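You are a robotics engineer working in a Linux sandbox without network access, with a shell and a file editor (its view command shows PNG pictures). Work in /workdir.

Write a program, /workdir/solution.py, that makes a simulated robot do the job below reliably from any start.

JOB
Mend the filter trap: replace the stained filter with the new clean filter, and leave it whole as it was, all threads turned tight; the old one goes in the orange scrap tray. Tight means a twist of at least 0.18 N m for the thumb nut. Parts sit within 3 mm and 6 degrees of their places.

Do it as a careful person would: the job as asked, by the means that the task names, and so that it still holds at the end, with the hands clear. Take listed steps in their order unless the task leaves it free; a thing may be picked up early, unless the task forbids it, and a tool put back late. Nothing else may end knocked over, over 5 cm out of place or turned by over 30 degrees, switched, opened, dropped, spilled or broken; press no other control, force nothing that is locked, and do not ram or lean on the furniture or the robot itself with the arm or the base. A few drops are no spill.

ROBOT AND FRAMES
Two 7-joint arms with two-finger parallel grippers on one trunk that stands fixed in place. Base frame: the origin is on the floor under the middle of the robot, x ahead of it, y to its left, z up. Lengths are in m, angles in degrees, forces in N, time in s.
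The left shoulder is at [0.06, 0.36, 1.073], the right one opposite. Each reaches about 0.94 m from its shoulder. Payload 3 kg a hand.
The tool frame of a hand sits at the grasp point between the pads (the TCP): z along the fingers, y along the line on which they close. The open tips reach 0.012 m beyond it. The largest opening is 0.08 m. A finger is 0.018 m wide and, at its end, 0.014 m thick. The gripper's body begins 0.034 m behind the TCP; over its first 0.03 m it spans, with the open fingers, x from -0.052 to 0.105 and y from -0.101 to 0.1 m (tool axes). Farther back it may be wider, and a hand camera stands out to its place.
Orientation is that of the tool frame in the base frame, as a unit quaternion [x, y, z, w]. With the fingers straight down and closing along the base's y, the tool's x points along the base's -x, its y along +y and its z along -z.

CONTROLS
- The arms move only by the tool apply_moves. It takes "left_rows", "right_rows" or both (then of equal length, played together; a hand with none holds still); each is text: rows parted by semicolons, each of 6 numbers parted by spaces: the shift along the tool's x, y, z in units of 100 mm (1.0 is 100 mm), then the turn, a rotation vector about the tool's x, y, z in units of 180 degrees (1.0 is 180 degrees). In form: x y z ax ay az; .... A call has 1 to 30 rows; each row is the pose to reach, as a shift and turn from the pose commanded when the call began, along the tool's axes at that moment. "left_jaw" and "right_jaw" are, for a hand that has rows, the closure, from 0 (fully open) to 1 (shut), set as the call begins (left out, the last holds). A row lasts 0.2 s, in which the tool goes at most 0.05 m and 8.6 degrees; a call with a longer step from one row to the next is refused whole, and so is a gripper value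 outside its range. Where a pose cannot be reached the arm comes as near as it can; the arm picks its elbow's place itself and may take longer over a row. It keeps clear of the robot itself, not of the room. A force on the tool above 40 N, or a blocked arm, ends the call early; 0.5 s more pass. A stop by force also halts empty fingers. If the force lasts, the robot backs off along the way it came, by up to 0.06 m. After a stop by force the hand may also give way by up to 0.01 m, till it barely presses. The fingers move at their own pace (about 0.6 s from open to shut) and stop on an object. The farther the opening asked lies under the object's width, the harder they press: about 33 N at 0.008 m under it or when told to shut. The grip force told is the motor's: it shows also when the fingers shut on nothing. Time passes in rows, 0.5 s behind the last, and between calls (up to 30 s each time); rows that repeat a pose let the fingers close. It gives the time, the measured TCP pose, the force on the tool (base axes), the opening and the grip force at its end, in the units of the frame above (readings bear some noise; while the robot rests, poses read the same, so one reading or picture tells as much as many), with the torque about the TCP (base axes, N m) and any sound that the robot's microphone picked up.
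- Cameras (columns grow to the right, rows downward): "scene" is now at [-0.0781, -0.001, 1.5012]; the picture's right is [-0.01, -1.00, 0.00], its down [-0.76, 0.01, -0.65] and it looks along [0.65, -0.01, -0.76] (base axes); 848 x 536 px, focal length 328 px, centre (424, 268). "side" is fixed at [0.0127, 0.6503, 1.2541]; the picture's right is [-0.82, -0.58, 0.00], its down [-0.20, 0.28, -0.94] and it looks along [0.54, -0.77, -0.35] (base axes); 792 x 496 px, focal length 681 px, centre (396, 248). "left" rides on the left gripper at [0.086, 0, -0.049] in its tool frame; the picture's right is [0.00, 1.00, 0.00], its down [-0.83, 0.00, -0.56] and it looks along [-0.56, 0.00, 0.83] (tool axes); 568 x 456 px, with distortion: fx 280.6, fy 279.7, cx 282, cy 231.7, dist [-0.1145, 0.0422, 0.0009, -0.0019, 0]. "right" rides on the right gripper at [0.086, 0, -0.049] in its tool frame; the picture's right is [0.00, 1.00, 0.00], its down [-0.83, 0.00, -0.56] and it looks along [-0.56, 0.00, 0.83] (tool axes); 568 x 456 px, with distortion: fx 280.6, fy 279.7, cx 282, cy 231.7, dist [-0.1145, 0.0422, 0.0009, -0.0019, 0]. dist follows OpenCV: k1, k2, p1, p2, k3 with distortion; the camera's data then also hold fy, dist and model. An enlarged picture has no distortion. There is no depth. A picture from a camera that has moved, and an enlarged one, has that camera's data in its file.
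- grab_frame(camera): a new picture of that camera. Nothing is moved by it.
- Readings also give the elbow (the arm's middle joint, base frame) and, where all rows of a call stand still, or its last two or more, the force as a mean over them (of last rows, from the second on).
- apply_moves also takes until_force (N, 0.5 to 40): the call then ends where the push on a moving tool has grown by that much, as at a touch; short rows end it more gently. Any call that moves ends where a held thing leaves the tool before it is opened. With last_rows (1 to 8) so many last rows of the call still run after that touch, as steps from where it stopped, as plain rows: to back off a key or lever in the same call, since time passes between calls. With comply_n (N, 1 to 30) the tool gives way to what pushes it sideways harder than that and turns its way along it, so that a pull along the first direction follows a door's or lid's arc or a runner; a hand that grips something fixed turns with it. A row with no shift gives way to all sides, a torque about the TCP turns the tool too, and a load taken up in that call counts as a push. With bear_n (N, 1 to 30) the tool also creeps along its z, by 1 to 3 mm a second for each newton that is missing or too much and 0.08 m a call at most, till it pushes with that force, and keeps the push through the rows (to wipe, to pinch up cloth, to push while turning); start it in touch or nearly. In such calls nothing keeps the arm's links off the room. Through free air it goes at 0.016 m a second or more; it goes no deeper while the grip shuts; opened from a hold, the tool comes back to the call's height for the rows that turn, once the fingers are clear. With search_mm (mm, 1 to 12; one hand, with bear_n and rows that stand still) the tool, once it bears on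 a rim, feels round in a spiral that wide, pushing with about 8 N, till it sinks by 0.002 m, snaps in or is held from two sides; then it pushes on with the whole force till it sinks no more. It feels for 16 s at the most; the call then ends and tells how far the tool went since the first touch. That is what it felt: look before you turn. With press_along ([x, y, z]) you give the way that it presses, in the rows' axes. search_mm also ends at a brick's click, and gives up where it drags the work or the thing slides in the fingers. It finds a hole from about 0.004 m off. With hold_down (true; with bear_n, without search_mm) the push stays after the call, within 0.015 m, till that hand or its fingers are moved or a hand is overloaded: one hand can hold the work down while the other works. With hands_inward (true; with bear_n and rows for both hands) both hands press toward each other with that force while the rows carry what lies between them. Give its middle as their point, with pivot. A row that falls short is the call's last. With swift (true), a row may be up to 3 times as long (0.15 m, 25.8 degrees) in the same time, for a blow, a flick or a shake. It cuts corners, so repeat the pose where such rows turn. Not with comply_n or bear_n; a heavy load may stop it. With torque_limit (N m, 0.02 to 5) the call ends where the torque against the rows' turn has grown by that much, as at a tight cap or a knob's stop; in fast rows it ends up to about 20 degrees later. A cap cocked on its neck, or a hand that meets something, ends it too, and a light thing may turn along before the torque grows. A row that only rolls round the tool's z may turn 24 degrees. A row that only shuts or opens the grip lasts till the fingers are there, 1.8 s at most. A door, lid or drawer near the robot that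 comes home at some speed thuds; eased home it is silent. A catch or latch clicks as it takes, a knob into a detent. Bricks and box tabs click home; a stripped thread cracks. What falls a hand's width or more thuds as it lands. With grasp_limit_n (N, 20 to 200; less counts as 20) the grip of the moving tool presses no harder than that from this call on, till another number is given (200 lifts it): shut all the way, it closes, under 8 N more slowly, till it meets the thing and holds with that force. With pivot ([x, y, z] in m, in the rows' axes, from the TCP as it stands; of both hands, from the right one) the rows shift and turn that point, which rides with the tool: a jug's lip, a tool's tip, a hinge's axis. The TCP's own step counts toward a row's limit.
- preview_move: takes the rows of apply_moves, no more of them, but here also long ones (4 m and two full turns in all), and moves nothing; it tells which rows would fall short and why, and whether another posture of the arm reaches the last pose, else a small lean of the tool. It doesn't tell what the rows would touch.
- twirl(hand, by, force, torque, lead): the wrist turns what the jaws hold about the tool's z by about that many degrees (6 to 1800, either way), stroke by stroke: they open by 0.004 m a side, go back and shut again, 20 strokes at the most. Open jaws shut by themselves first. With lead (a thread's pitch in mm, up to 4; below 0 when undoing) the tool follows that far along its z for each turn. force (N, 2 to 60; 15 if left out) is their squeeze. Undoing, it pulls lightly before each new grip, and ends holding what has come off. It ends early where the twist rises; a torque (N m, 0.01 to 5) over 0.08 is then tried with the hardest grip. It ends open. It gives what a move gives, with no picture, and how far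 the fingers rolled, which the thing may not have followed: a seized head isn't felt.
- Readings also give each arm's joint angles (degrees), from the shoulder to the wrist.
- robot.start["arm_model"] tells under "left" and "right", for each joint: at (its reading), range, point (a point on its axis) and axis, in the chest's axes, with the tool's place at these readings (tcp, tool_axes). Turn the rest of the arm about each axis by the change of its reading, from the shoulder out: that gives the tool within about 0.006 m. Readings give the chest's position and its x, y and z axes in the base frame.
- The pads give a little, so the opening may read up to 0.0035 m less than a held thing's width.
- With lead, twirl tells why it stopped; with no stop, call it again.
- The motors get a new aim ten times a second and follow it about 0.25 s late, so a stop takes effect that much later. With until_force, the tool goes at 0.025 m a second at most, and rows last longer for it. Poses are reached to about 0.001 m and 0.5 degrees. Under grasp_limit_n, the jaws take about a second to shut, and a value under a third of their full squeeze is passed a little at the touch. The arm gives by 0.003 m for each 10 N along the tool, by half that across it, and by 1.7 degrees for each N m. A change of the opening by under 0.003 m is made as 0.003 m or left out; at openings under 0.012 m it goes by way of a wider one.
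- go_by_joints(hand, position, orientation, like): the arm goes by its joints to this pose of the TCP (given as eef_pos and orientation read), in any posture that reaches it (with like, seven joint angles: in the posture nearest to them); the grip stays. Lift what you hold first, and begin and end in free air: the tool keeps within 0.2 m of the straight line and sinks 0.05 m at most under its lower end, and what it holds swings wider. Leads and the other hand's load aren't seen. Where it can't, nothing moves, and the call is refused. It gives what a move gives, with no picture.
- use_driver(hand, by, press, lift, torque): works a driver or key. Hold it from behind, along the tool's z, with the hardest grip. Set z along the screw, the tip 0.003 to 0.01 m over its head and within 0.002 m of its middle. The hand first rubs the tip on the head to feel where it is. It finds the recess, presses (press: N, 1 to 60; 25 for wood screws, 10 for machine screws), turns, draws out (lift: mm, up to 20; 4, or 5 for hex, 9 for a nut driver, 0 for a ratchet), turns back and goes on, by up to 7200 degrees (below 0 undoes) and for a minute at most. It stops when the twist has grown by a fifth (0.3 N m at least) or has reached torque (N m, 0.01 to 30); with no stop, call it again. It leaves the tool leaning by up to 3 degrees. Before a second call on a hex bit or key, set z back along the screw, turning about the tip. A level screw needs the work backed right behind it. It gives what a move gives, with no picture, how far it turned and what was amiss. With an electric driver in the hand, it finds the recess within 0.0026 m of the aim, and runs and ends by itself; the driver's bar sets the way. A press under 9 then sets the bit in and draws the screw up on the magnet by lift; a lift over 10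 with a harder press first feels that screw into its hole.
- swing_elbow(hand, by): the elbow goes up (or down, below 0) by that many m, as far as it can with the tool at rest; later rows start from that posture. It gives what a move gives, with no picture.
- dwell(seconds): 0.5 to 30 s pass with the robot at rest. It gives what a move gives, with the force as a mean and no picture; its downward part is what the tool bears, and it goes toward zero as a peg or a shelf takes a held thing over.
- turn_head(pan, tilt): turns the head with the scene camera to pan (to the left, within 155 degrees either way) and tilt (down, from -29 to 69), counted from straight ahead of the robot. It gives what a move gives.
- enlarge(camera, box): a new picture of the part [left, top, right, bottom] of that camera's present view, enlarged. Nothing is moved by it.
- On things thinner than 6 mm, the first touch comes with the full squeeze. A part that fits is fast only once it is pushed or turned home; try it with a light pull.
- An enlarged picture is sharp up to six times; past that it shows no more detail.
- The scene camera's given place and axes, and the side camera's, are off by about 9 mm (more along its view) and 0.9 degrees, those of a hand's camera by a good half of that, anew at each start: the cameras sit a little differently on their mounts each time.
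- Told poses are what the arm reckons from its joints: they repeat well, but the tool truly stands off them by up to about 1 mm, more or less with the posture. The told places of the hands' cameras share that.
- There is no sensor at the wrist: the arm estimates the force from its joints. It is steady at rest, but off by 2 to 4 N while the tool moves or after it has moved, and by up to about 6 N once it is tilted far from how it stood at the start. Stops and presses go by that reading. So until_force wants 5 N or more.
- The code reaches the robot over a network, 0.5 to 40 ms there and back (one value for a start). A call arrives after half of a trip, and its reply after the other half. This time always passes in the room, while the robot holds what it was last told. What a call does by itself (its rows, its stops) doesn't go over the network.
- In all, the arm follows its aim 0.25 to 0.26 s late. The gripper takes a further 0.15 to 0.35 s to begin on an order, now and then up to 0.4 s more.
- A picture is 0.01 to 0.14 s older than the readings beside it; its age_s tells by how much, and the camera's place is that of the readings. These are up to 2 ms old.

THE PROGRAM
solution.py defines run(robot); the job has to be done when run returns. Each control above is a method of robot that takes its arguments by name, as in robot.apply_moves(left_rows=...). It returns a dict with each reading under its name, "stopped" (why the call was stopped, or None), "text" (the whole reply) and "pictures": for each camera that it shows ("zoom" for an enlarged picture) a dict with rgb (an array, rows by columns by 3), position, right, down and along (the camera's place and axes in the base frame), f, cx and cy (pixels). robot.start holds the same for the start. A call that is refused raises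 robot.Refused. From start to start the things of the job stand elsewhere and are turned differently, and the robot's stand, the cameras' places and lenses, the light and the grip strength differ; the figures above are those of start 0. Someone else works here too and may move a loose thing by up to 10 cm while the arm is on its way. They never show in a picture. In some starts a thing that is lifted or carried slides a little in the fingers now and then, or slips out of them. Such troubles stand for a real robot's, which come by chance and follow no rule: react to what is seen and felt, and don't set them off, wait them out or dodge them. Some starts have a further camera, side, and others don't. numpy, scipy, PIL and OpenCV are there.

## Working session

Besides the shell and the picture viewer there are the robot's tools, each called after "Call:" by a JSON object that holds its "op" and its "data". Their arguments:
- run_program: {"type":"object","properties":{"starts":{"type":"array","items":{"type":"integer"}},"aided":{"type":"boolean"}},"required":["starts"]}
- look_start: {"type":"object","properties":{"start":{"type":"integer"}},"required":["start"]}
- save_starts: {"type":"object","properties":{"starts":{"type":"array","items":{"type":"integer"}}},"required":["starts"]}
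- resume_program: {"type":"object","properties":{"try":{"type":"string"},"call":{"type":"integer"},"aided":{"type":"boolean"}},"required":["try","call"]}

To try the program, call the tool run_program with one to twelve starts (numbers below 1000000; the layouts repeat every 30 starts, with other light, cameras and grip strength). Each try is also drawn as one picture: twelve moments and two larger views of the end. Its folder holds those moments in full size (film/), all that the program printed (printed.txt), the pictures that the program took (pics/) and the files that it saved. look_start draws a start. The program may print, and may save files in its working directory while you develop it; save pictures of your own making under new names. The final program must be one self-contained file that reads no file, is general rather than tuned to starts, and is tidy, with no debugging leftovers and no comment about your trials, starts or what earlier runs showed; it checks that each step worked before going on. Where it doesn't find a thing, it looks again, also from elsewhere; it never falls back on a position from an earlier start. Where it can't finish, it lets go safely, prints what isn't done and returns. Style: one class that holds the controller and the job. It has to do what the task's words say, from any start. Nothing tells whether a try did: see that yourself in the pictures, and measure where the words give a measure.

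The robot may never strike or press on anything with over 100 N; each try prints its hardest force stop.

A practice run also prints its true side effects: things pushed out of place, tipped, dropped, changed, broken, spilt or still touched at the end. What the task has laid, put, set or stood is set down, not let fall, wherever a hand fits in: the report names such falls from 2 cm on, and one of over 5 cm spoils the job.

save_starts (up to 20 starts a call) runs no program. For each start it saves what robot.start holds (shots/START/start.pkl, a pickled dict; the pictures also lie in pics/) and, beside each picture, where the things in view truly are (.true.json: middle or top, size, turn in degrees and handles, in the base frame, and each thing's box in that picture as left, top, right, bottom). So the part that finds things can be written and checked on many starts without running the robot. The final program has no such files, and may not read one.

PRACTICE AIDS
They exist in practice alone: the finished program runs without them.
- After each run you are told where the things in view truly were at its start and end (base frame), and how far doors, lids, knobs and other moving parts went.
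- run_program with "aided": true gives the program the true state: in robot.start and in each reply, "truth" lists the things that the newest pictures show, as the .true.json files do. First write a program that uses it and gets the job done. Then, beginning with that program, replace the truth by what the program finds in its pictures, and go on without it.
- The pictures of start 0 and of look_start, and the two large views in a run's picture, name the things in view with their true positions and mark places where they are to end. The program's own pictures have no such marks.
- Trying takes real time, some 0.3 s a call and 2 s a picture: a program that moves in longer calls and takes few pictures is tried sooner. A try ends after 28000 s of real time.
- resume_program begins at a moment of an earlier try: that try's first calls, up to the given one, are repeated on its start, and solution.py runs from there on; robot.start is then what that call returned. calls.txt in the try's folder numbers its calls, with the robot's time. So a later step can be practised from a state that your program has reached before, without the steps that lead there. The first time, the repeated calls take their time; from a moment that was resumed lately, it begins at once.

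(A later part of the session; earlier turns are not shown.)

Call:
{"op": "run_program", "data": {"starts": [0,2,7,13,21,28], "aided": true}}

```text
start 0: the program ran to its end; ended at 45 s after 43 calls; force stops 0; side effects: none; picture: runs/012_start0/film.png
truly, at the start (base frame, m): clean filter middle [0.47, 0.057, 0.769], turned -167.0 degrees; red collar middle [0.57, 0.05, 0.803], turned -90.0 degrees; trap lid middle [0.57, 0.05, 0.825], turned -90.0 degrees; thumb nut middle [0.57, 0.1, 0.826], turned -90.0 degrees; thumb nut middle [0.57, 0.0, 0.826], turned -90.0 degrees; orange scrap tray top [0.488, -0.13, 0.764], turned 81.0 degrees; bench scale tare button middle [0.674, 0.265, 0.779], slid to -0.0 (shut 0.0, open 0.002); bench scale middle [0.76, 0.32, 0.769], turned -90.0 degrees; scrap tray middle [0.488, -0.13, 0.774], turned 81.0 degrees; cleaning spray trigger middle [0.99, -0.179, 0.94], turned to -0.0 degrees (shut 0.0, open 20.0); batch card middle [0.71, 0.12, 0.761], turned -86.0 degrees; sponge middle [0.83, -0.14, 0.776]; vaporiser core middle [0.708, 0.513, 0.772], turned -86.0 degrees
truly, at the end (base frame, m): clean filter middle [0.47, 0.057, 0.769], turned -167.0 degrees; red collar middle [0.57, 0.05, 0.803], turned -90.0 degrees; trap lid middle [0.57, 0.05, 0.825], turned -90.0 degrees; thumb nut middle [0.57, 0.1, 0.826], turned -90.0 degrees; thumb nut middle [0.57, 0.0, 0.826], turned -90.0 degrees; orange scrap tray top [0.488, -0.13, 0.764], turned 81.0 degrees; scrap tray middle [0.488, -0.13, 0.774], turned 81.0 degrees; bench scale tare button middle [0.674, 0.265, 0.779], slid to -0.0 (shut 0.0, open 0.002); vaporiser core middle [0.708, 0.513, 0.772], turned -86.0 degrees
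truly, parts that move: bench scale tare button slides from 0 (shut) to 2 (open) mm: -0 at the start, -0 to -0 on the way, -0 at the end; cleaning spray trigger turns from 0 (shut) to 20 (open) degrees: -0 at the start, -0 to -0 on the way, -0 at the end
.3, 42.1, 85.1] None 20.6
snap left7 (453, 568, 3) dt 0.9
go left [0.42 0.4  1.08] 0 [0. 0.] err [-0.3  0.4  0. ] [-0.11  0.11  0.  ] [13.6, -35.5, -18.2, 149.5, -11.4, 65.2, 3.4] None 23.4
go right [0.57  0.05  1.025] 39 [0. 0.] err [ 0.   0.3 -0.1] [-0.18 -0.18 -0.01] [22.3, 21.7, 19.0, 97.2, -8.0, 62.4, 5.0] None 26.1
snap right0 (453, 568, 3) dt 1.0
go right [0.57 0.05 0.9 ] -46 [0. 0.] err [-0.1  0.4  0. ] [-0.02  0.26 -0.06] [34.5, 29.9, 4.8, 102.8, -3.1, 47.7, 87.1] None 29.1
snap right1 (453, 568, 3) dt 0.5
go right [0.5324 0.0508 0.9284] -1 [  0. -20.] err [-0.7861  0.4098 -0.0662] [-0.04  0.19  0.15] [39.3, 18.8, 3.0, 119.9, -29.8, 29.9, 67.5] None 31.3
NEWKEYS {'1.98 times; it has an f, cx and cy of its own': ''}
snap right2 (453, 568, 3) dt 0.9
go right [0.57 0.05 0.9 ] 39 [0. 0.] err [ 0.2 -0.2  0.1] [-0.04  0.11 -0.01] [22.1, 31.1, 18.6, 102.7, -12.7, 48.3, 7.9] None 33.2
snap right3 (453, 568, 3) dt 0.7
go right [0.5442 0.0821 0.927 ] 39 [22.  0.] err [-0.2816  0.1845 -0.0902] [ 0.05  0.18 -0.03] [37.9, 30.3, 11.0, 98.2, -31.7, 59.8, 26.9] None 34.6
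snap right4 (453, 568, 3) dt 0.5
go right [0.5958 0.0179 0.927 ] 39 [-22.   0.] err [-0.1184 -0.4845  0.0098] [-0.02  0.07  0.01] [7.1, 32.4, 26.8, 99.6, 9.7, 54.5, -14.0] None 36.6
snap right5 (453, 568, 3) dt 0.7
go right [0.57  0.05  0.985] 79 [0. 0.] err [-0.6  0.4 -0.1] [0.1  0.23 0.01] [15.1, 25.5, 27.2, 99.7, -13.2, 58.2, -31.8] None 38.6
NEWKEYS {'2.47 times; it has an f, cx and cy of its own': ''}
snap right6 (453, 568, 3) dt 0.5
go right [0.57 0.05 0.9 ] 124 [0. 0.] err [-0.2  0.  -0.5] [0.01 0.26 0.15] [10.8, 34.3, 31.6, 102.0, -22.4, 50.3, -71.3] None 40.5
NEWKEYS {'1.61 times; it has an f, cx and cy of its own': ''}
snap right7 (453, 568, 3) dt 0.6
go right [ 0.42 -0.3   1.08] 0 [0. 0.] err [ 0.2 -0.1 -0.4] [0.11 0.   0.11] [-12.1, -35.2, 19.6, 149.2, 12.4, 65.0, -1.4] None 44.5
0.775 left hand would fall short: row 1 (row 1: the arm is stretched; short by 0.108 m and 0.0 degrees; no clear posture reaches the last pose from here)
0.88 left hand would fall short: row 1 (row 1: the arm is stretched; short by 0.101 m and 0.0 degrees; no clear posture reaches the last pose from here)
0.775 right hand would fall short: row 1 (row 1: the arm is stretched; short by 0.108 m and 0.0 degrees; no clear posture reaches the last pose from here)
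0.88 right hand would fall short: row 1 (row 1: the arm is stretched; short by 0.101 m and 0.0 degrees; no clear posture reaches the last pose from here)

start 2: the program ran to its end; ended at 44 s after 43 calls; force stops 0; side effects: none; picture: runs/012_start2/film.png
truly, at the start (base frame, m): clean filter middle [0.788, 0.063, 0.769], turned -132.0 degrees; red collar middle [0.67, 0.2, 0.803], turned -90.0 degrees; trap lid middle [0.67, 0.2, 0.825], turned -90.0 degrees; thumb nut middle [0.67, 0.25, 0.826], turned -90.0 degrees; thumb nut middle [0.67, 0.15, 0.826], turned -90.0 degrees; orange scrap tray top [0.656, 0.002, 0.764], turned 108.0 degrees; scrap tray middle [0.656, 0.002, 0.774], turned 108.0 degrees; bench scale tare button middle [0.774, 0.415, 0.779], slid to -0.0 (shut 0.0, open 0.002)
truly, at the end (base frame, m): clean filter middle [0.788, 0.063, 0.769], turned -132.0 degrees; red collar middle [0.67, 0.2, 0.803], turned -90.0 degrees; trap lid middle [0.67, 0.2, 0.825], turned -90.0 degrees; thumb nut middle [0.67, 0.25, 0.826], turned -90.0 degrees; thumb nut middle [0.67, 0.15, 0.826], turned -90.0 degrees; orange scrap tray top [0.656, 0.002, 0.764], turned 108.0 degrees
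truly, parts that move: bench scale tare button slides from 0 (shut) to 2 (open) mm: -0 at the start, -0 to -0 on the way, -0 at the end
 of its own': ''}
snap right0 (453, 568, 3) dt 0.8
go right [0.6414 0.1737 0.9   ] -42 [0. 0.] err [ 0.1487  0.3004 -0.7   ] [-0.13  0.3  -0.01] [42.2, 59.1, 0.7, 51.4, -0.6, 69.7, 85.1] None 28.9
NEWKEYS {'1.66 times; it has an f, cx and cy of its own': ''}
snap right1 (453, 568, 3) dt 0.6
go right [0.6324 0.1983 0.9284] 3 [  0. -20.] err [-0.2151  0.4758  0.0338] [-0.23 -0.04  0.08] [46.8, 47.9, -0.4, 71.6, -18.6, 47.5, 55.0] None 31.1
NEWKEYS {'1.98 times; it has an f, cx and cy of its own': ''}
snap right2 (453, 568, 3) dt 0.8
go right [0.6414 0.1737 0.9   ] 43 [0. 0.] err [ 0.2487 -0.3996 -0.4   ] [ 0.4  -0.09  0.01] [35.2, 59.2, 13.9, 52.7, -12.6, 69.1, 4.5] None 33.0
NEWKEYS {'1.90 times; it has an f, cx and cy of its own': ''}
snap right3 (453, 568, 3) dt 0.6
go right [0.6067 0.1979 0.927 ] 43 [22.  0.] err [-0.4455  0.3319  0.2098] [ 0.03 -0.18  0.15] [48.5, 57.8, 4.2, 50.9, -26.2, 76.1, 15.6] None 34.4
NEWKEYS {'2.29 times; it has an f, cx and cy of its own': ''}
snap right4 (453, 568, 3) dt 0.5
go right [0.6625 0.1372 0.927 ] 43 [-22.   0.] err [ 0.6207  0.042  -0.0902] [ 0.16 -0.01  0.2 ] [23.1, 59.9, 23.1, 51.0, 2.2, 74.0, -7.7] None 36.3
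NEWKEYS {'2.28 times; it has an f, cx and cy of its own': ''}
snap right5 (453, 568, 3) dt 0.7
go right [0.6345 0.1674 0.985 ] 83 [0. 0.] err [-0.4037 -0.0133 -0.4   ] [-0.16  0.01  0.23] [32.6, 53.2, 19.5, 51.7, -15.9, 77.2, -34.5] None 38.2
NEWKEYS {'2.69 times; it has an f, cx and cy of its own': ''}
snap right6 (453, 568, 3) dt 0.5
go right [0.6414 0.1737 0.9   ] 128 [0. 0.] err [ 0.7487 -0.0996 -0.2   ] [ 0.05  0.1  -0.02] [30.5, 61.5, 24.2, 50.9, -22.2, 71.4, -77.5] None 40.2
NEWKEYS {'1.68 times; it has an f, cx and cy of its own': ''}
snap right7 (453, 568, 3) dt 0.6
go right [ 0.42 -0.3   1.08] 0 [0. 0.] err [-0.7 -0.1 -0.4] [-0.11 -0.11 -0.11] [-1.2, -33.9, 9.8, 149.6, 6.0, 63.9, 4.5] None 44.2
0.775 left hand would fall short: row 1 (row 1: the arm is stretched; short by 0.108 m and 0.0 degrees; no clear posture reaches the last pose from here)
0.88 left hand would fall short: row 1 (row 1: the arm is stretched; short by 0.101 m and 0.0 degrees; no clear posture reaches the last pose from here)
0.775 right hand would fall short: row 1 (row 1: the arm is stretched; short by 0.108 m and 0.0 degrees; no clear posture reaches the last pose from here)
0.88 right hand would fall short: row 1 (row 1: the arm is stretched; short by 0.101 m and 0.0 degrees; no clear posture reaches the last pose from here)

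start 7: the program ran to its end; ended at 45 s after 43 calls; force stops 0; side effects: none; picture: runs/012_start7/film.png
truly, at the start (base frame, m): clean filter middle [0.639, 0.089, 0.769], turned 12.0 degrees; red collar middle [0.72, 0.2, 0.803], turned -90.0 degrees; trap lid middle [0.72, 0.2, 0.825], turned -90.0 degrees; thumb nut middle [0.72, 0.25, 0.826], turned -90.0 degrees; thumb nut middle [0.72, 0.15, 0.826], turned -90.0 degrees; orange scrap tray top [0.792, 0.086, 0.767], turned -86.0 degrees; bench scale tare button middle [0.824, 0.415, 0.779], slid to -0.0 (shut 0.0, open 0.002)
truly, at the end (base frame, m): clean filter middle [0.639, 0.089, 0.769], turned 12.0 degrees; red collar middle [0.72, 0.2, 0.803], turned -90.0 degrees; trap lid middle [0.72, 0.2, 0.825], turned -90.0 degrees; thumb nut middle [0.72, 0.25, 0.826], turned -90.0 degrees; thumb nut middle [0.72, 0.15, 0.826], turned -90.0 degrees; orange scrap tray top [0.792, 0.086, 0.767], turned -86.0 degrees
truly, parts that move: bench scale tare button slides from 0 (shut) to 2 (open) mm: -0 at the start, -0 to -0 on the way, -0 at the end
678  0.0394 -0.3   ] [-0.12  0.32 -0.18] [38.5, 48.8, 3.5, 51.4, -2.5, 80.1, 1.1] None 27.0
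NEWKEYS {'3.44 times; it has an f, cx and cy of its own': ''}
snap right0 (453, 568, 3) dt 0.8
go right [0.6618 0.1506 0.9   ] -45 [0. 0.] err [-0.3567  0.2186 -0.8   ] [-0.02  0.26  0.02] [44.6, 59.2, -8.2, 51.7, 7.6, 69.7, 82.2] None 29.9
NEWKEYS {'1.81 times; it has an f, cx and cy of its own': ''}
snap right1 (453, 568, 3) dt 0.6
go right [0.6824 0.1998 0.9284] 0 [  0. -20.] err [-0.4783  0.6062 -0.0662] [-0.06  0.08  0.02] [49.1, 59.1, -9.0, 52.6, -7.7, 54.7, 48.7] None 32.1
snap right2 (453, 568, 3) dt 1.0
go right [0.6618 0.1506 0.9   ] 40 [0. 0.] err [-0.3567  0.6186 -0.3   ] [-0.15  0.07  0.07] [37.8, 58.9, 4.9, 51.9, -4.6, 69.4, 1.6] None 34.0
NEWKEYS {'2.19 times; it has an f, cx and cy of its own': ''}
snap right3 (453, 568, 3) dt 0.6
go right [0.6284 0.1763 0.927 ] 40 [22.  0.] err [-0.1986  0.3814  0.2098] [-0.04  0.17 -0.19] [50.7, 58.3, -4.7, 50.1, -18.3, 75.7, 13.2] None 35.4
NEWKEYS {'2.56 times; it has an f, cx and cy of its own': ''}
snap right4 (453, 568, 3) dt 0.5
go right [0.6817 0.1135 0.927 ] 40 [-22.   0.] err [-0.4182 -0.0776  0.3098] [-0.2  -0.18  0.06] [25.1, 58.5, 14.3, 51.2, 9.8, 74.3, -10.2] None 37.4
snap right5 (453, 568, 3) dt 0.7
go right [0.6547 0.1446 0.985 ] 80 [0. 0.] err [-0.4688  0.1325  0.1   ] [0.01 0.16 0.03] [34.6, 52.2, 11.1, 52.0, -8.9, 76.5, -36.8] None 39.3
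NEWKEYS {'2.90 times; it has an f, cx and cy of its own': ''}
snap right6 (453, 568, 3) dt 0.5
go right [0.6618 0.1506 0.9   ] 125 [0. 0.] err [-0.1567  0.2186 -0.3   ] [0.11 0.2  0.07] [31.8, 60.1, 16.8, 51.5, -15.2, 70.3, -79.7] None 41.2
NEWKEYS {'1.82 times; it has an f, cx and cy of its own': ''}
snap right7 (453, 568, 3) dt 0.5
go right [ 0.42 -0.3   1.08] 0 [0. 0.] err [-0.3  0.1 -0.5] [0.   0.11 0.11] [8.0, -33.2, 1.3, 149.5, 0.8, 63.8, 8.7] None 45.2
0.775 left hand would fall short: row 1 (row 1: the arm is stretched; short by 0.108 m and 0.0 degrees; no clear posture reaches the last pose from here)
0.88 left hand would fall short: row 1 (row 1: the arm is stretched; short by 0.101 m and 0.0 degrees; no clear posture reaches the last pose from here)
0.775 right hand would fall short: row 1 (row 1: the arm is stretched; short by 0.108 m and 0.0 degrees; no clear posture reaches the last pose from here)
0.88 right hand would fall short: row 1 (row 1: the arm is stretched; short by 0.101 m and 0.0 degrees; no clear posture reaches the last pose from here)

start 13: the program ran to its end; ended at 46 s after 43 calls; force stops 0; side effects: none; picture: runs/012_start13/film.png
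truly, at the start (base frame, m): clean filter middle [0.685, -0.112, 0.769], turned 104.0 degrees; red collar middle [0.77, 0.0, 0.803], turned -90.0 degrees; trap lid middle [0.77, 0.0, 0.825], turned -90.0 degrees; thumb nut middle [0.77, 0.05, 0.826], turned -90.0 degrees; thumb nut middle [0.77, -0.05, 0.826], turned -90.0 degrees; orange scrap tray top [0.845, -0.112, 0.767], turned -95.0 degrees; scrap tray middle [0.846, -0.112, 0.777], turned -95.0 degrees; bench scale tare button middle [0.874, 0.215, 0.779], slid to -0.0 (shut 0.0, open 0.002)
truly, at the end (base frame, m): clean filter middle [0.685, -0.112, 0.769], turned 104.0 degrees; red collar middle [0.77, 0.0, 0.803], turned -90.0 degrees; trap lid middle [0.77, 0.0, 0.825], turned -90.0 degrees; thumb nut middle [0.77, 0.05, 0.826], turned -90.0 degrees; thumb nut middle [0.77, -0.05, 0.826], turned -90.0 degrees; orange scrap tray top [0.845, -0.112, 0.767], turned -95.0 degrees
truly, parts that move: bench scale tare button slides from 0 (shut) to 2 (open) mm: -0 at the start, -0 to -0 on the way, -0 at the end
, -35.6, -18.4, 149.6, -11.7, 65.0, 3.5] None 24.5
go right [ 0.7484 -0.011   1.025 ] 27 [0. 0.] err [-0.0013  0.1515 -0.1   ] [-0.31 -0.19  0.18] [21.5, 48.7, 10.3, 52.2, -8.2, 79.6, 2.9] None 27.5
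NEWKEYS {'3.02 times; it has an f, cx and cy of its own': ''}
snap right0 (453, 568, 3) dt 0.6
go right [ 0.7639 -0.0031  0.9   ] -58 [0. 0.] err [0.2301 0.0082 0.4   ] [0.01 0.26 0.22] [28.2, 58.9, -2.5, 51.7, 2.4, 69.6, 83.9] None 30.4
snap right1 (453, 568, 3) dt 0.5
go right [0.7334 0.0085 0.9284] -13 [  0. -20.] err [-0.0588  0.4645  0.2338] [-0.05 -0.04  0.17] [33.7, 41.1, -3.9, 83.8, -16.9, 41.9, 55.4] None 32.6
NEWKEYS {'1.97 times; it has an f, cx and cy of its own': ''}
snap right2 (453, 568, 3) dt 0.8
go right [ 0.7639 -0.0031  0.9   ] 27 [0. 0.] err [ 0.1301  0.1082 -0.8   ] [0.  0.  0.3] [21.2, 59.3, 11.1, 52.0, -10.2, 69.5, 3.3] None 34.5
NEWKEYS {'1.66 times; it has an f, cx and cy of its own': ''}
snap right3 (453, 568, 3) dt 0.5
go right [0.7368 0.0294 0.927 ] 27 [22.  0.] err [-0.4752  0.1454 -0.3902] [-0.08  0.16  0.05] [34.3, 57.9, 1.4, 50.7, -23.7, 76.1, 14.8] None 36.0
snap right4 (453, 568, 3) dt 0.5
go right [ 0.774  -0.0441  0.927 ] 27 [-22.   0.] err [-0.4451  0.15    0.0098] [ 0.08 -0.16  0.05] [8.7, 58.8, 20.2, 52.0, 4.9, 73.6, -8.6] None 38.1
snap right5 (453, 568, 3) dt 0.6
go right [ 0.7556 -0.0073  0.985 ] 67 [0. 0.] err [-0.3792  0.1119  0.6   ] [-0.03 -0.16  0.27] [18.3, 52.6, 16.6, 52.1, -13.6, 76.7, -35.3] None 40.1
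NEWKEYS {'2.54 times; it has an f, cx and cy of its own': ''}
snap right6 (453, 568, 3) dt 0.5
go right [ 0.7639 -0.0031  0.9   ] 112 [0. 0.] err [-0.7699 -0.0918 -0.1   ] [ 0.06  0.09 -0.13] [15.9, 60.6, 21.6, 51.8, -19.8, 70.7, -78.1] None 42.0
snap right7 (453, 568, 3) dt 0.5
go right [ 0.42 -0.3   1.08] 0 [0. 0.] err [-0.1 -0.3  0.2] [ 0.11 -0.23  0.11] [-5.8, -34.4, 13.8, 149.4, 8.7, 64.2, 1.8] None 45.7
0.775 left hand would fall short: row 1 (row 1: the arm is stretched; short by 0.108 m and 0.0 degrees; no clear posture reaches the last pose from here)
0.88 left hand would fall short: row 1 (row 1: the arm is stretched; short by 0.101 m and 0.0 degrees; no clear posture reaches the last pose from here)
0.775 right hand would fall short: row 1 (row 1: the arm is stretched; short by 0.108 m and 0.0 degrees; no clear posture reaches the last pose from here)
0.88 right hand would fall short: row 1 (row 1: the arm is stretched; short by 0.101 m and 0.0 degrees; no clear posture reaches the last pose from here)

start 21: the program ran to its end; ended at 44 s after 43 calls; force stops 0; side effects: none; picture: runs/012_start21/film.png
truly, at the start (base frame, m): clean filter middle [0.415, -0.021, 0.769], turned 42.0 degrees; red collar middle [0.57, 0.2, 0.803], turned -90.0 degrees; trap lid middle [0.57, 0.2, 0.825], turned -90.0 degrees; thumb nut middle [0.57, 0.25, 0.826], turned -90.0 degrees; thumb nut middle [0.57, 0.15, 0.826], turned -90.0 degrees; orange scrap tray top [0.591, 0.004, 0.764], turned -25.0 degrees; scrap tray middle [0.591, 0.004, 0.774], turned -25.0 degrees; sponge middle [0.83, 0.01, 0.776]; cleaning spray trigger middle [0.99, -0.029, 0.94], turned to -0.0 degrees (shut 0.0, open 20.0); bench scale tare button middle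 [0.674, 0.415, 0.779], slid to -0.0 (shut 0.0, open 0.002); batch card middle [0.71, 0.27, 0.761], turned -86.0 degrees; cleaning spray middle [0.98, 0.0, 0.872], turned 110.0 degrees; ink pad middle [0.835, 0.15, 0.768], turned -90.0 degrees; bench scale middle [0.76, 0.47, 0.769], turned -90.0 degrees
truly, at the end (base frame, m): clean filter middle [0.415, -0.021, 0.769], turned 42.0 degrees; red collar middle [0.57, 0.2, 0.803], turned -90.0 degrees; trap lid middle [0.57, 0.2, 0.825], turned -90.0 degrees; thumb nut middle [0.57, 0.25, 0.826], turned -90.0 degrees; thumb nut middle [0.57, 0.15, 0.826], turned -90.0 degrees; orange scrap tray top [0.591, 0.004, 0.764], turned -25.0 degrees; bench scale tare button middle [0.674, 0.415, 0.779], slid to -0.0 (shut 0.0, open 0.002)
truly, parts that move: cleaning spray trigger turns from 0 (shut) to 20 (open) degrees: -0 at the start, -0 to -0 on the way, -0 at the end; bench scale tare button slides from 0 (shut) to 2 (open) mm: -0 at the start, -0 to -0 on the way, -0 at the end
4] [ 0.   -0.23  0.  ] [6.9, -34.6, -12.1, 149.8, -7.6, 64.2, 0.2] None 22.2
go right [0.57  0.2   1.025] 48 [0. 0.] err [-0.1  0.1 -0.2] [ 0.05 -0.1   0.12] [37.0, 44.6, 18.0, 60.6, -13.1, 76.5, 5.3] None 25.4
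NEWKEYS {'2.87 times; it has an f, cx and cy of its own': ''}
snap right0 (453, 568, 3) dt 0.6
go right [0.57 0.2  0.9 ] -37 [0. 0.] err [0.2 0.  0.1] [-0.15 -0.07 -0.02] [45.4, 49.2, 3.4, 69.3, -3.1, 61.7, 86.4] None 28.4
snap right1 (453, 568, 3) dt 0.7
go right [0.5327 0.195  0.9284] 8 [  0. -20.] err [-0.3149 -0.4751  0.3338] [-0.09  0.03  0.11] [49.1, 34.2, 2.6, 95.1, -24.5, 38.6, 60.9] None 30.6
NEWKEYS {'1.98 times; it has an f, cx and cy of its own': ''}
snap right2 (453, 568, 3) dt 0.9
go right [0.57 0.2  0.9 ] 48 [0. 0.] err [ 0.3 -0.3  0.1] [0.21 0.09 0.23] [35.8, 50.4, 17.9, 69.4, -15.3, 62.3, 6.7] None 32.6
snap right3 (453, 568, 3) dt 0.6
go right [0.5395 0.2277 0.927 ] 48 [22.  0.] err [ 2.3659 -1.4457 -1.7902] [0.98 1.09 0.04] [49.6, 50.6, 9.0, 64.0, -28.9, 71.3, 18.7] None 33.9
NEWKEYS {'1.94 times; it has an f, cx and cy of its own': ''}
snap right4 (453, 568, 3) dt 0.8
go right [0.6005 0.1723 0.927 ] 48 [-22.   0.] err [ 1.9341 -1.5543 -3.4902] [1.01 0.79 0.13] [22.6, 53.9, 27.3, 64.5, 1.4, 68.0, -8.2] None 36.0
snap right5 (453, 568, 3) dt 0.5
go right [0.57  0.2   0.985] 88 [0. 0.] err [ 3.3 -2.5 -2.5] [ 0.75  0.88 -0.27] [31.4, 47.1, 25.4, 64.8, -18.0, 71.8, -32.4] None 37.9
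NEWKEYS {'2.44 times; it has an f, cx and cy of its own': ''}
snap right6 (453, 568, 3) dt 0.5
go right [0.57 0.2  0.9 ] 133 [0. 0.] err [ 1.7 -1.  -2.8] [ 0.83  0.76 -0.07] [27.7, 53.7, 30.4, 68.6, -25.7, 64.2, -73.9] None 39.9
NEWKEYS {'1.60 times; it has an f, cx and cy of its own': ''}
snap right7 (453, 568, 3) dt 0.8
go right [ 0.42 -0.3   1.08] 0 [0. 0.] err [ 4.  -4.6 -8.7] [ 1.15  0.8  -0.23] [-8.4, -32.8, 15.2, 149.2, 10.4, 63.7, -0.1] None 44.0
0.775 left hand would fall short: row 1 (row 1: the arm is stretched; short by 0.108 m and 0.0 degrees; no clear posture reaches the last pose from here)
0.88 left hand would fall short: row 1 (row 1: the arm is stretched; short by 0.1 m and 0.0 degrees; no clear posture reaches the last pose from here)
0.775 right hand would fall short: row 1 (row 1: the arm is stretched; short by 0.113 m and 0.0 degrees; no clear posture reaches the last pose from here)
0.88 right hand would fall short: row 1 (row 1: the arm is stretched; short by 0.105 m and 0.0 degrees; no clear posture reaches the last pose from here)

start 28: the program ran to its end; ended at 46 s after 43 calls; force stops 0; side effects: none; picture: runs/012_start28/film.png
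truly, at the start (base frame, m): clean filter middle [0.677, -0.075, 0.769], turned 137.0 degrees; red collar middle [0.77, 0.05, 0.803], turned -90.0 degrees; trap lid middle [0.77, 0.05, 0.825], turned -90.0 degrees; thumb nut middle [0.77, 0.1, 0.826], turned -90.0 degrees; thumb nut middle [0.77, 0.0, 0.826], turned -90.0 degrees; orange scrap tray top [0.848, -0.135, 0.764], turned 45.0 degrees; scrap tray middle [0.848, -0.135, 0.774], turned 45.0 degrees; bench scale tare button middle [0.874, 0.265, 0.779], slid to -0.0 (shut 0.0, open 0.002)
truly, at the end (base frame, m): clean filter middle [0.677, -0.075, 0.769], turned 137.0 degrees; red collar middle [0.77, 0.05, 0.803], turned -90.0 degrees; trap lid middle [0.77, 0.05, 0.825], turned -90.0 degrees; thumb nut middle [0.77, 0.1, 0.826], turned -90.0 degrees; thumb nut middle [0.77, 0.0, 0.826], turned -90.0 degrees; orange scrap tray top [0.848, -0.135, 0.764], turned 45.0 degrees
truly, parts that move: bench scale tare button slides from 0 (shut) to 2 (open) mm: -0 at the start, -0 to -0 on the way, -0 at the end
 24.4
go right [0.7284 0.026  1.025 ] 30 [0. 0.] err [ 0.2034  0.4245 -0.2   ] [-0.11 -0.03 -0.35] [24.5, 48.9, 10.7, 51.8, -8.2, 79.8, 3.3] None 27.5
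NEWKEYS {'3.15 times; it has an f, cx and cy of its own': ''}
snap right0 (453, 568, 3) dt 0.6
go right [0.7434 0.0346 0.9   ] -55 [0. 0.] err [-0.5157  0.2515  0.2   ] [ 0.    0.   -0.03] [31.2, 58.7, -2.3, 52.2, 2.1, 69.2, 84.4] None 30.5
NEWKEYS {'1.66 times; it has an f, cx and cy of its own': ''}
snap right1 (453, 568, 3) dt 0.5
go right [0.7329 0.0565 0.9284] -10 [  0. -20.] err [0.0512 0.3702 0.1338] [-0.08 -0.11 -0.15] [36.3, 46.0, -3.4, 75.2, -16.2, 45.4, 54.5] None 32.6
snap right2 (453, 568, 3) dt 0.9
go right [0.7434 0.0346 0.9   ] 30 [0. 0.] err [ 0.3843 -0.4485 -0.1   ] [0.22 0.06 0.12] [24.1, 59.3, 11.4, 51.9, -10.2, 69.5, 3.4] None 34.5
NEWKEYS {'1.84 times; it has an f, cx and cy of its own': ''}
snap right3 (453, 568, 3) dt 0.5
go right [0.7148 0.0657 0.927 ] 30 [22.  0.] err [ 0.0852 -0.1163  0.1098] [ 0.18 -0.05 -0.12] [37.2, 57.8, 1.6, 50.9, -23.8, 75.8, 15.0] None 35.9
snap right4 (453, 568, 3) dt 0.4
go right [ 0.756  -0.0057  0.927 ] 30 [-22.   0.] err [0.0724 0.0523 0.3098] [-0.02 -0.03 -0.12] [11.8, 59.3, 20.4, 51.3, 4.6, 74.0, -8.4] None 37.8
snap right5 (453, 568, 3) dt 0.7
go right [0.7354 0.03   0.985 ] 70 [0. 0.] err [0.334  0.6999 0.4   ] [0.09 0.07 0.04] [21.5, 53.1, 16.8, 51.3, -13.6, 77.1, -35.2] None 39.8
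NEWKEYS {'2.64 times; it has an f, cx and cy of its own': ''}
snap right6 (453, 568, 3) dt 0.5
go right [0.7434 0.0346 0.9   ] 115 [0. 0.] err [ 0.4843  0.2515 -0.1   ] [-0.13  0.22 -0.  ] [19.3, 61.3, 21.7, 50.4, -19.9, 71.5, -78.2] None 41.8
NEWKEYS {'1.65 times; it has an f, cx and cy of its own': ''}
snap right7 (453, 568, 3) dt 0.6
go right [ 0.42 -0.3   1.08] 0 [0. 0.] err [-0.6  0.1 -0.1] [ 0.    0.11 -0.34] [-4.4, -34.1, 12.7, 149.3, 7.9, 64.4, 3.0] None 45.5
0.775 left hand would fall short: row 1 (row 1: the arm is stretched; short by 0.108 m and 0.0 degrees; no clear posture reaches the last pose from here)
0.88 left hand would fall short: row 1 (row 1: the arm is stretched; short by 0.101 m and 0.0 degrees; no clear posture reaches the last pose from here)
0.775 right hand would fall short: row 1 (row 1: the arm is stretched; short by 0.108 m and 0.0 degrees; no clear posture reaches the last pose from here)
0.88 right hand would fall short: row 1 (row 1: the arm is stretched; short by 0.101 m and 0.0 degrees; no clear posture reaches the last pose from here)
```

```bash
cd /workdir; ls; cat devlib.py; cat exp.py; cat mont.py mk.py; ls runs; ls runs/012_start0
```

```text
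devlib.py
exp.py
mk.py
mont.py
pics
runs
shots
solution.py
start0
summ.py
v
import numpy as np, cv2, pickle, os, time
from scipy.spatial.transform import Rotation as Rot
np.set_printoptions(precision=4, suppress=True, linewidth=160)
DOWN = Rot.from_quat([0,1,0,0])
def down(yaw=0, ):
    return Rot.from_euler('z', yaw, degrees=True)*DOWN
class Dev:
    def __init__(s, robot):
        s.r=robot; s.last=robot.start; s.cmd={h:s.pose(h) for h in ('left','right')}; s.n=0; s.keys=set(robot.start); s.truth=robot.start.get('truth')
    def call(s,name,**k):
        t0=time.time()
        o=getattr(s.r,name)(**k)
        if 'left_eef_pos' in o: s.last=o
        if o.get('truth'): s.truth=o['truth']
        s.dt=time.time()-t0
        new=set(o)-s.keys
        if new: print('NEWKEYS',{k:o[k] for k in new if k not in('truth','pictures','text')}); s.keys|=new
        return o
    def pose(s,h):
        return np.array(s.last[h+'_eef_pos']), Rot.from_quat(s.last[h+'_orientation'])
    def rows(s,h,p,R,step=0.04,ang=8,hold=0):
        p0,R0=s.cmd[h]
        d=R0.inv().apply(np.array(p)-p0); v=(R0.inv()*R).as_rotvec(degrees=True)
        n=int(max(1,np.ceil(np.linalg.norm(d)/step),np.ceil(np.linalg.norm(v)/ang)))
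        rows=[np.r_[d*10*(i+1)/n, v/180*(i+1)/n] for i in range(n)]
        rows+= [rows[-1]]*hold
        return ';'.join(' '.join('%.5f'%x for x in r) for r in rows)
    def move(s,h,p,R=None,jaw=None,step=0.04,ang=8,hold=0,**k):
        if R is None: R=s.cmd[h][1]
        a={h+'_rows':s.rows(h,p,R,step,ang,hold)}
        if jaw is not None: a[h+'_jaw']=jaw
        o=s.call('apply_moves',**a,**k)
        q,Q=s.pose(h)
        p=np.array(p,float); p0=s.cmd[h][0]
        if not o['stopped'] and not any(x in k for x in('bear_n','comply_n')): s.cmd[h]=(p,R)
        elif o['stopped'] and "row's line" in o['stopped']:
            e=(p-p0)/np.linalg.norm(p-p0); s.cmd[h]=(p0+e*((q-p0)@e),R)
        else: s.cmd[h]=(q,Q)
        print('move',h,np.array(p),'err',(q-p)*1000,(Q*R.inv()).as_rotvec(degrees=True).round(2),'F',o[h+'_ft_force'],'T',o[h+'_wrist_torque'],'open',o[h+'_opening'],o[h+'_finger_force'],'stop',o['stopped'],'t',o['t'],'dt %.1f'%s.dt)
        return o
    def jaw(s,h,j,n=1,**k):
        o=s.call('apply_moves',**{h+'_rows':';'.join(['0 0 0 0 0 0']*n),h+'_jaw':j},**k)
        print('jaw',h,j,'pos',o[h+'_eef_pos'],'F',o[h+'_ft_force'],'T',o[h+'_wrist_torque'],'open',o[h+'_opening'],o[h+'_finger_force'],'stop',o['stopped'],'t',o['t'])
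        return o
    def snap(s,cam,name,box=None):
        o=s.call('enlarge',camera=cam,box=box) if box else s.call('grab_frame',camera=cam)
        pic=o['pictures']['zoom' if box else cam]
        cv2.imwrite(name+'.png',pic['rgb'][...,::-1])
        pickle.dump(dict(pic=pic,last={k:v for k,v in s.last.items() if k!='pictures'},truth=s.truth),open(name+'.pkl','wb'))
        print('snap',name,pic['rgb'].shape,'dt %.1f'%s.dt); s.n+=1
        return pic
    def twirl(s,h,**k):
        o=s.call('twirl',hand=h,**k); s.cmd[h]=s.pose(h)
        print('twirl',k,s.brief(o,h))
        return o
    def brief(s,o,h):
        oth='right' if h=='left' else 'left'
        return {k:v for k,v in o.items() if k not in('text','truth','pictures','chest position','chest axes','head pan, tilt') and not k.startswith(oth) and 'elbow' not in k}
    def show(s):
        for t in s.truth:
            if any(k in t['name'] for k in('filter','collar','lid','nut')): print('      T',t['name'],t['centre'],t['yaw'],t['tilt'],t['foot_top_z'])
    def zoom(s,cam,name,P,half):
        pic=s.call('grab_frame',camera=cam)['pictures'][cam]; u=project(pic,P); H,W=pic['rgb'].shape[:2]
        hv=half*H/W
        x=np.clip(u[0],half,W-half); y=np.clip(u[1],hv,H-hv)
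        return s.snap(cam,name,[int(x-half),int(y-hv),int(x+half),int(y+hv)])
    def roll(s,h,by,dz=0,jaw=None,step=23.5,tail=0,**k):
        n=int(np.ceil(abs(by)/step)); rows=[[0]*6] if jaw is not None else []
        rows+=[[0,0,dz*10*(i+1)/n,0,0,by/180*(i+1)/n] for i in range(n)]
        rows+=[rows[-1]]*tail
        a={h+'_rows':';'.join(' '.join('%.5f'%x for x in r) for r in rows)}
        if jaw is not None: a[h+'_jaw']=jaw
        o=s.call('apply_moves',**a,**k)
        p,R=s.cmd[h]; p=p+R.apply([0,0,dz]); R=R*Rot.from_rotvec([0,0,by],degrees=True)
        q,Q=s.pose(h)
        s.cmd[h]=(p,R) if not o['stopped'] else (q,Q)
        print('roll',by,dz,jaw,'pos',q,'err',(q-p)*1000,(Q*R.inv()).as_rotvec(degrees=True).round(2),'F',o[h+'_ft_force'],'T',o[h+'_wrist_torque'],'open',o[h+'_opening'],o[h+'_finger_force'],'q',o[h+'_joint angles'],'stop',o['stopped'],'t',o['t'],'dt %.1f'%s.dt)
        return o
    def thing(s,name):
        return [t for t in s.truth if t['name']==name]
def project(pic,P):
    d=np.array(P)-pic['position']
    x,y,z=d@pic['right'],d@pic['down'],d@pic['along']
    x,y=x/z,y/z
    if 'dist' in pic:
        k1,k2,p1,p2,k3=pic['dist']; r2=x*x+y*y; g=1+k1*r2+k2*r2*r2+k3*r2**3
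        x,y=x*g+2*p1*x*y+p2*(r2+2*x*x), y*g+p1*(r2+2*y*y)+2*p2*x*y
    return np.stack([pic['cx']+pic['f']*x,pic['cy']+pic.get('fy',pic['f'])*y],-1)
SH={'left':np.array([0.06,0.36]),'right':np.array([0.06,-0.36])}
def run(robot):
    d=Dev(robot)
    yaw={'left':0.,'right':0.}; lean={'left':(0,0),'right':(0,0)}
    def ori(y,l): return down(y)*Rot.from_rotvec([l[0],l[1],0],degrees=True)
    def go(h,p,y,l=(0,0),hold=1):
        p0,R0=d.cmd[h]; y0=yaw[h]; l0=np.array(lean[h],float); p=np.array(p,float); l=np.array(l,float)
        n=int(max(1,np.ceil(np.linalg.norm(p-p0)/0.045),np.ceil(np.hypot(y-y0,np.linalg.norm(l-l0))/8)))
        rows=[]
        for i in range(1,n+1):
            t=i/n; R=ori(y0+(y-y0)*t,l0+(l-l0)*t)
            rows.append(np.r_[R0.inv().apply((p-p0)*t)*10,(R0.inv()*R).as_rotvec(degrees=True)/180])
        rows+=[rows[-1]]*hold
        o=d.call('apply_moves',**{h+'_rows':';'.join(' '.join('%.5f'%x for x in r) for r in rows)})
        R=ori(y,l); q,Q=d.pose(h)
        d.cmd[h]=(p,R) if not o['stopped'] else (q,Q); yaw[h]=y; lean[h]=l
        print('go',h,p,round(y),l,'err',(q-p)*1000,(Q*R.inv()).as_rotvec(degrees=True).round(2),o[h+'_joint angles'],o['stopped'],o['t'])
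    T=[t for t in robot.start['truth'] if t['name']=='trap lid'][0]; c=np.array(T['centre']); print(c)
    go('left',[0.42,0.40,1.08],0); go('right',[0.42,-0.30,1.08],0)
    d.snap('scene','scene')
    d.zoom('scene','scenez',c*[1,1,0]+[0,0,0.76],190)
    for h in('left','right'):
        v=c[:2]-SH[h]; az=np.degrees(np.arctan2(v[1],v[0])); r=np.linalg.norm(v); e=v/r
        base=robot.start['pictures'][h]
        for k,(dy,up,l) in enumerate([(0,0.20,(0,0)),(-85,0.075,(0,0)),(-40,0.11,(0,-20)),(0,0.075,(0,0)),(0,0.11,(22,0)),(0,0.11,(-22,0)),(40,0.16,(0,0)),(85,0.075,(0,0))]):
            R=ori(az+dy,l)
            p=c-R.apply([0,0,up])
            w=p-R.apply([0,0,0.207]); dz=w[2]-1.073
            over=np.linalg.norm(w[:2]-SH[h])-(np.sqrt(0.705**2-dz**2)+0.085)
            if over>0: p[:2]-=e*over
            go(h,p,az+dy,l)
            q,Q=d.pose(h)
            cam=dict(base); cam['position']=q+Q.apply([0.086,0,-0.049]); cam['right']=Q.apply([0,1,0]); cam['down']=Q.apply([-0.827,0,-0.562]); cam['along']=Q.apply([-0.562,0,0.827])
            u=project(cam,c); dist=np.linalg.norm(c-cam['position']); half=min(280,280*0.088/dist); hv=half*456/568
            x=np.clip(u[0],half,568-half); y=np.clip(u[1],hv,456-hv)
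            d.snap(h,'%s%d'%(h,k),[int(x-half),int(y-hv),int(x+half),int(y+hv)])
        go(h,[0.42,0.40,1.08] if h=='left' else [0.42,-0.30,1.08],0)
    for h in('left','right'):
        p0,R0=d.cmd[h]
        for z in (0.775,0.88):
            p=np.r_[SH[h]+[0.9,0],z]
            o=robot.preview_move(**{h+'_rows':'%f %f %f 0 0 0'%tuple(R0.inv().apply(p-p0)*10)}); print(z,o['text'])
import pickle,cv2,numpy as np,sys
def load(s): return pickle.load(open(f'shots/{s}/start.pkl','rb'))
def mont(ims,cols):
    h=max(i.shape[0] for i in ims); w=max(i.shape[1] for i in ims)
    rows=(len(ims)+cols-1)//cols
    M=np.zeros((rows*h,cols*w,3),np.uint8)
    for k,i in enumerate(ims): M[k//cols*h:k//cols*h+i.shape[0],k%cols*w:k%cols*w+i.shape[1]]=i
    return M
if __name__=='__main__':
    ims=[]
    for s in range(12):
        im=load(s)['pictures']['scene']['rgb'][130:350,240:600]
        im=cv2.resize(im,None,fx=1.5,fy=1.5,interpolation=cv2.INTER_CUBIC); cv2.putText(im,str(s),(5,20),0,.7,(255,255,0),2); ims.append(im)
    cv2.imwrite('v/m.png',mont(ims,3)[...,::-1])
    im=load(0)['pictures']['side']['rgb'][280:496,130:500]
    cv2.imwrite('v/m2.png',cv2.resize(im,None,fx=4,fy=4,interpolation=cv2.INTER_CUBIC)[...,::-1])
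import sys,cv2,numpy as np
from mont import mont
out=sys.argv[1]; cols=int(sys.argv[2])
ims=[cv2.imread(f) for f in sys.argv[3:]]
for i,f in zip(ims,sys.argv[3:]): cv2.putText(i,f.split('/')[-1],(5,15),0,.5,(0,255,255),1)
cv2.imwrite(out,mont(ims,cols))
003_start0
004_start0
005_start0
006_start0
007_start0
008_start0
009_start0
010_start0
011_start0
012_start0
012_start13
012_start2
012_start21
012_start28
012_start7
calls.txt
film
film.png
left0.pkl
left0.png
left1.pkl
left1.png
left2.pkl
left2.png
left3.pkl
left3.png
left4.pkl
left4.png
left5.pkl
left5.png
left6.pkl
left6.png
left7.pkl
left7.png
pics
printed.txt
right0.pkl
right0.png
right1.pkl
right1.png
right2.pkl
right2.png
right3.pkl
right3.png
right4.pkl
right4.png
right5.pkl
right5.png
right6.pkl
right6.png
right7.pkl
right7.png
scene.pkl
scene.png
scenez.pkl
scenez.png
solution.py
```

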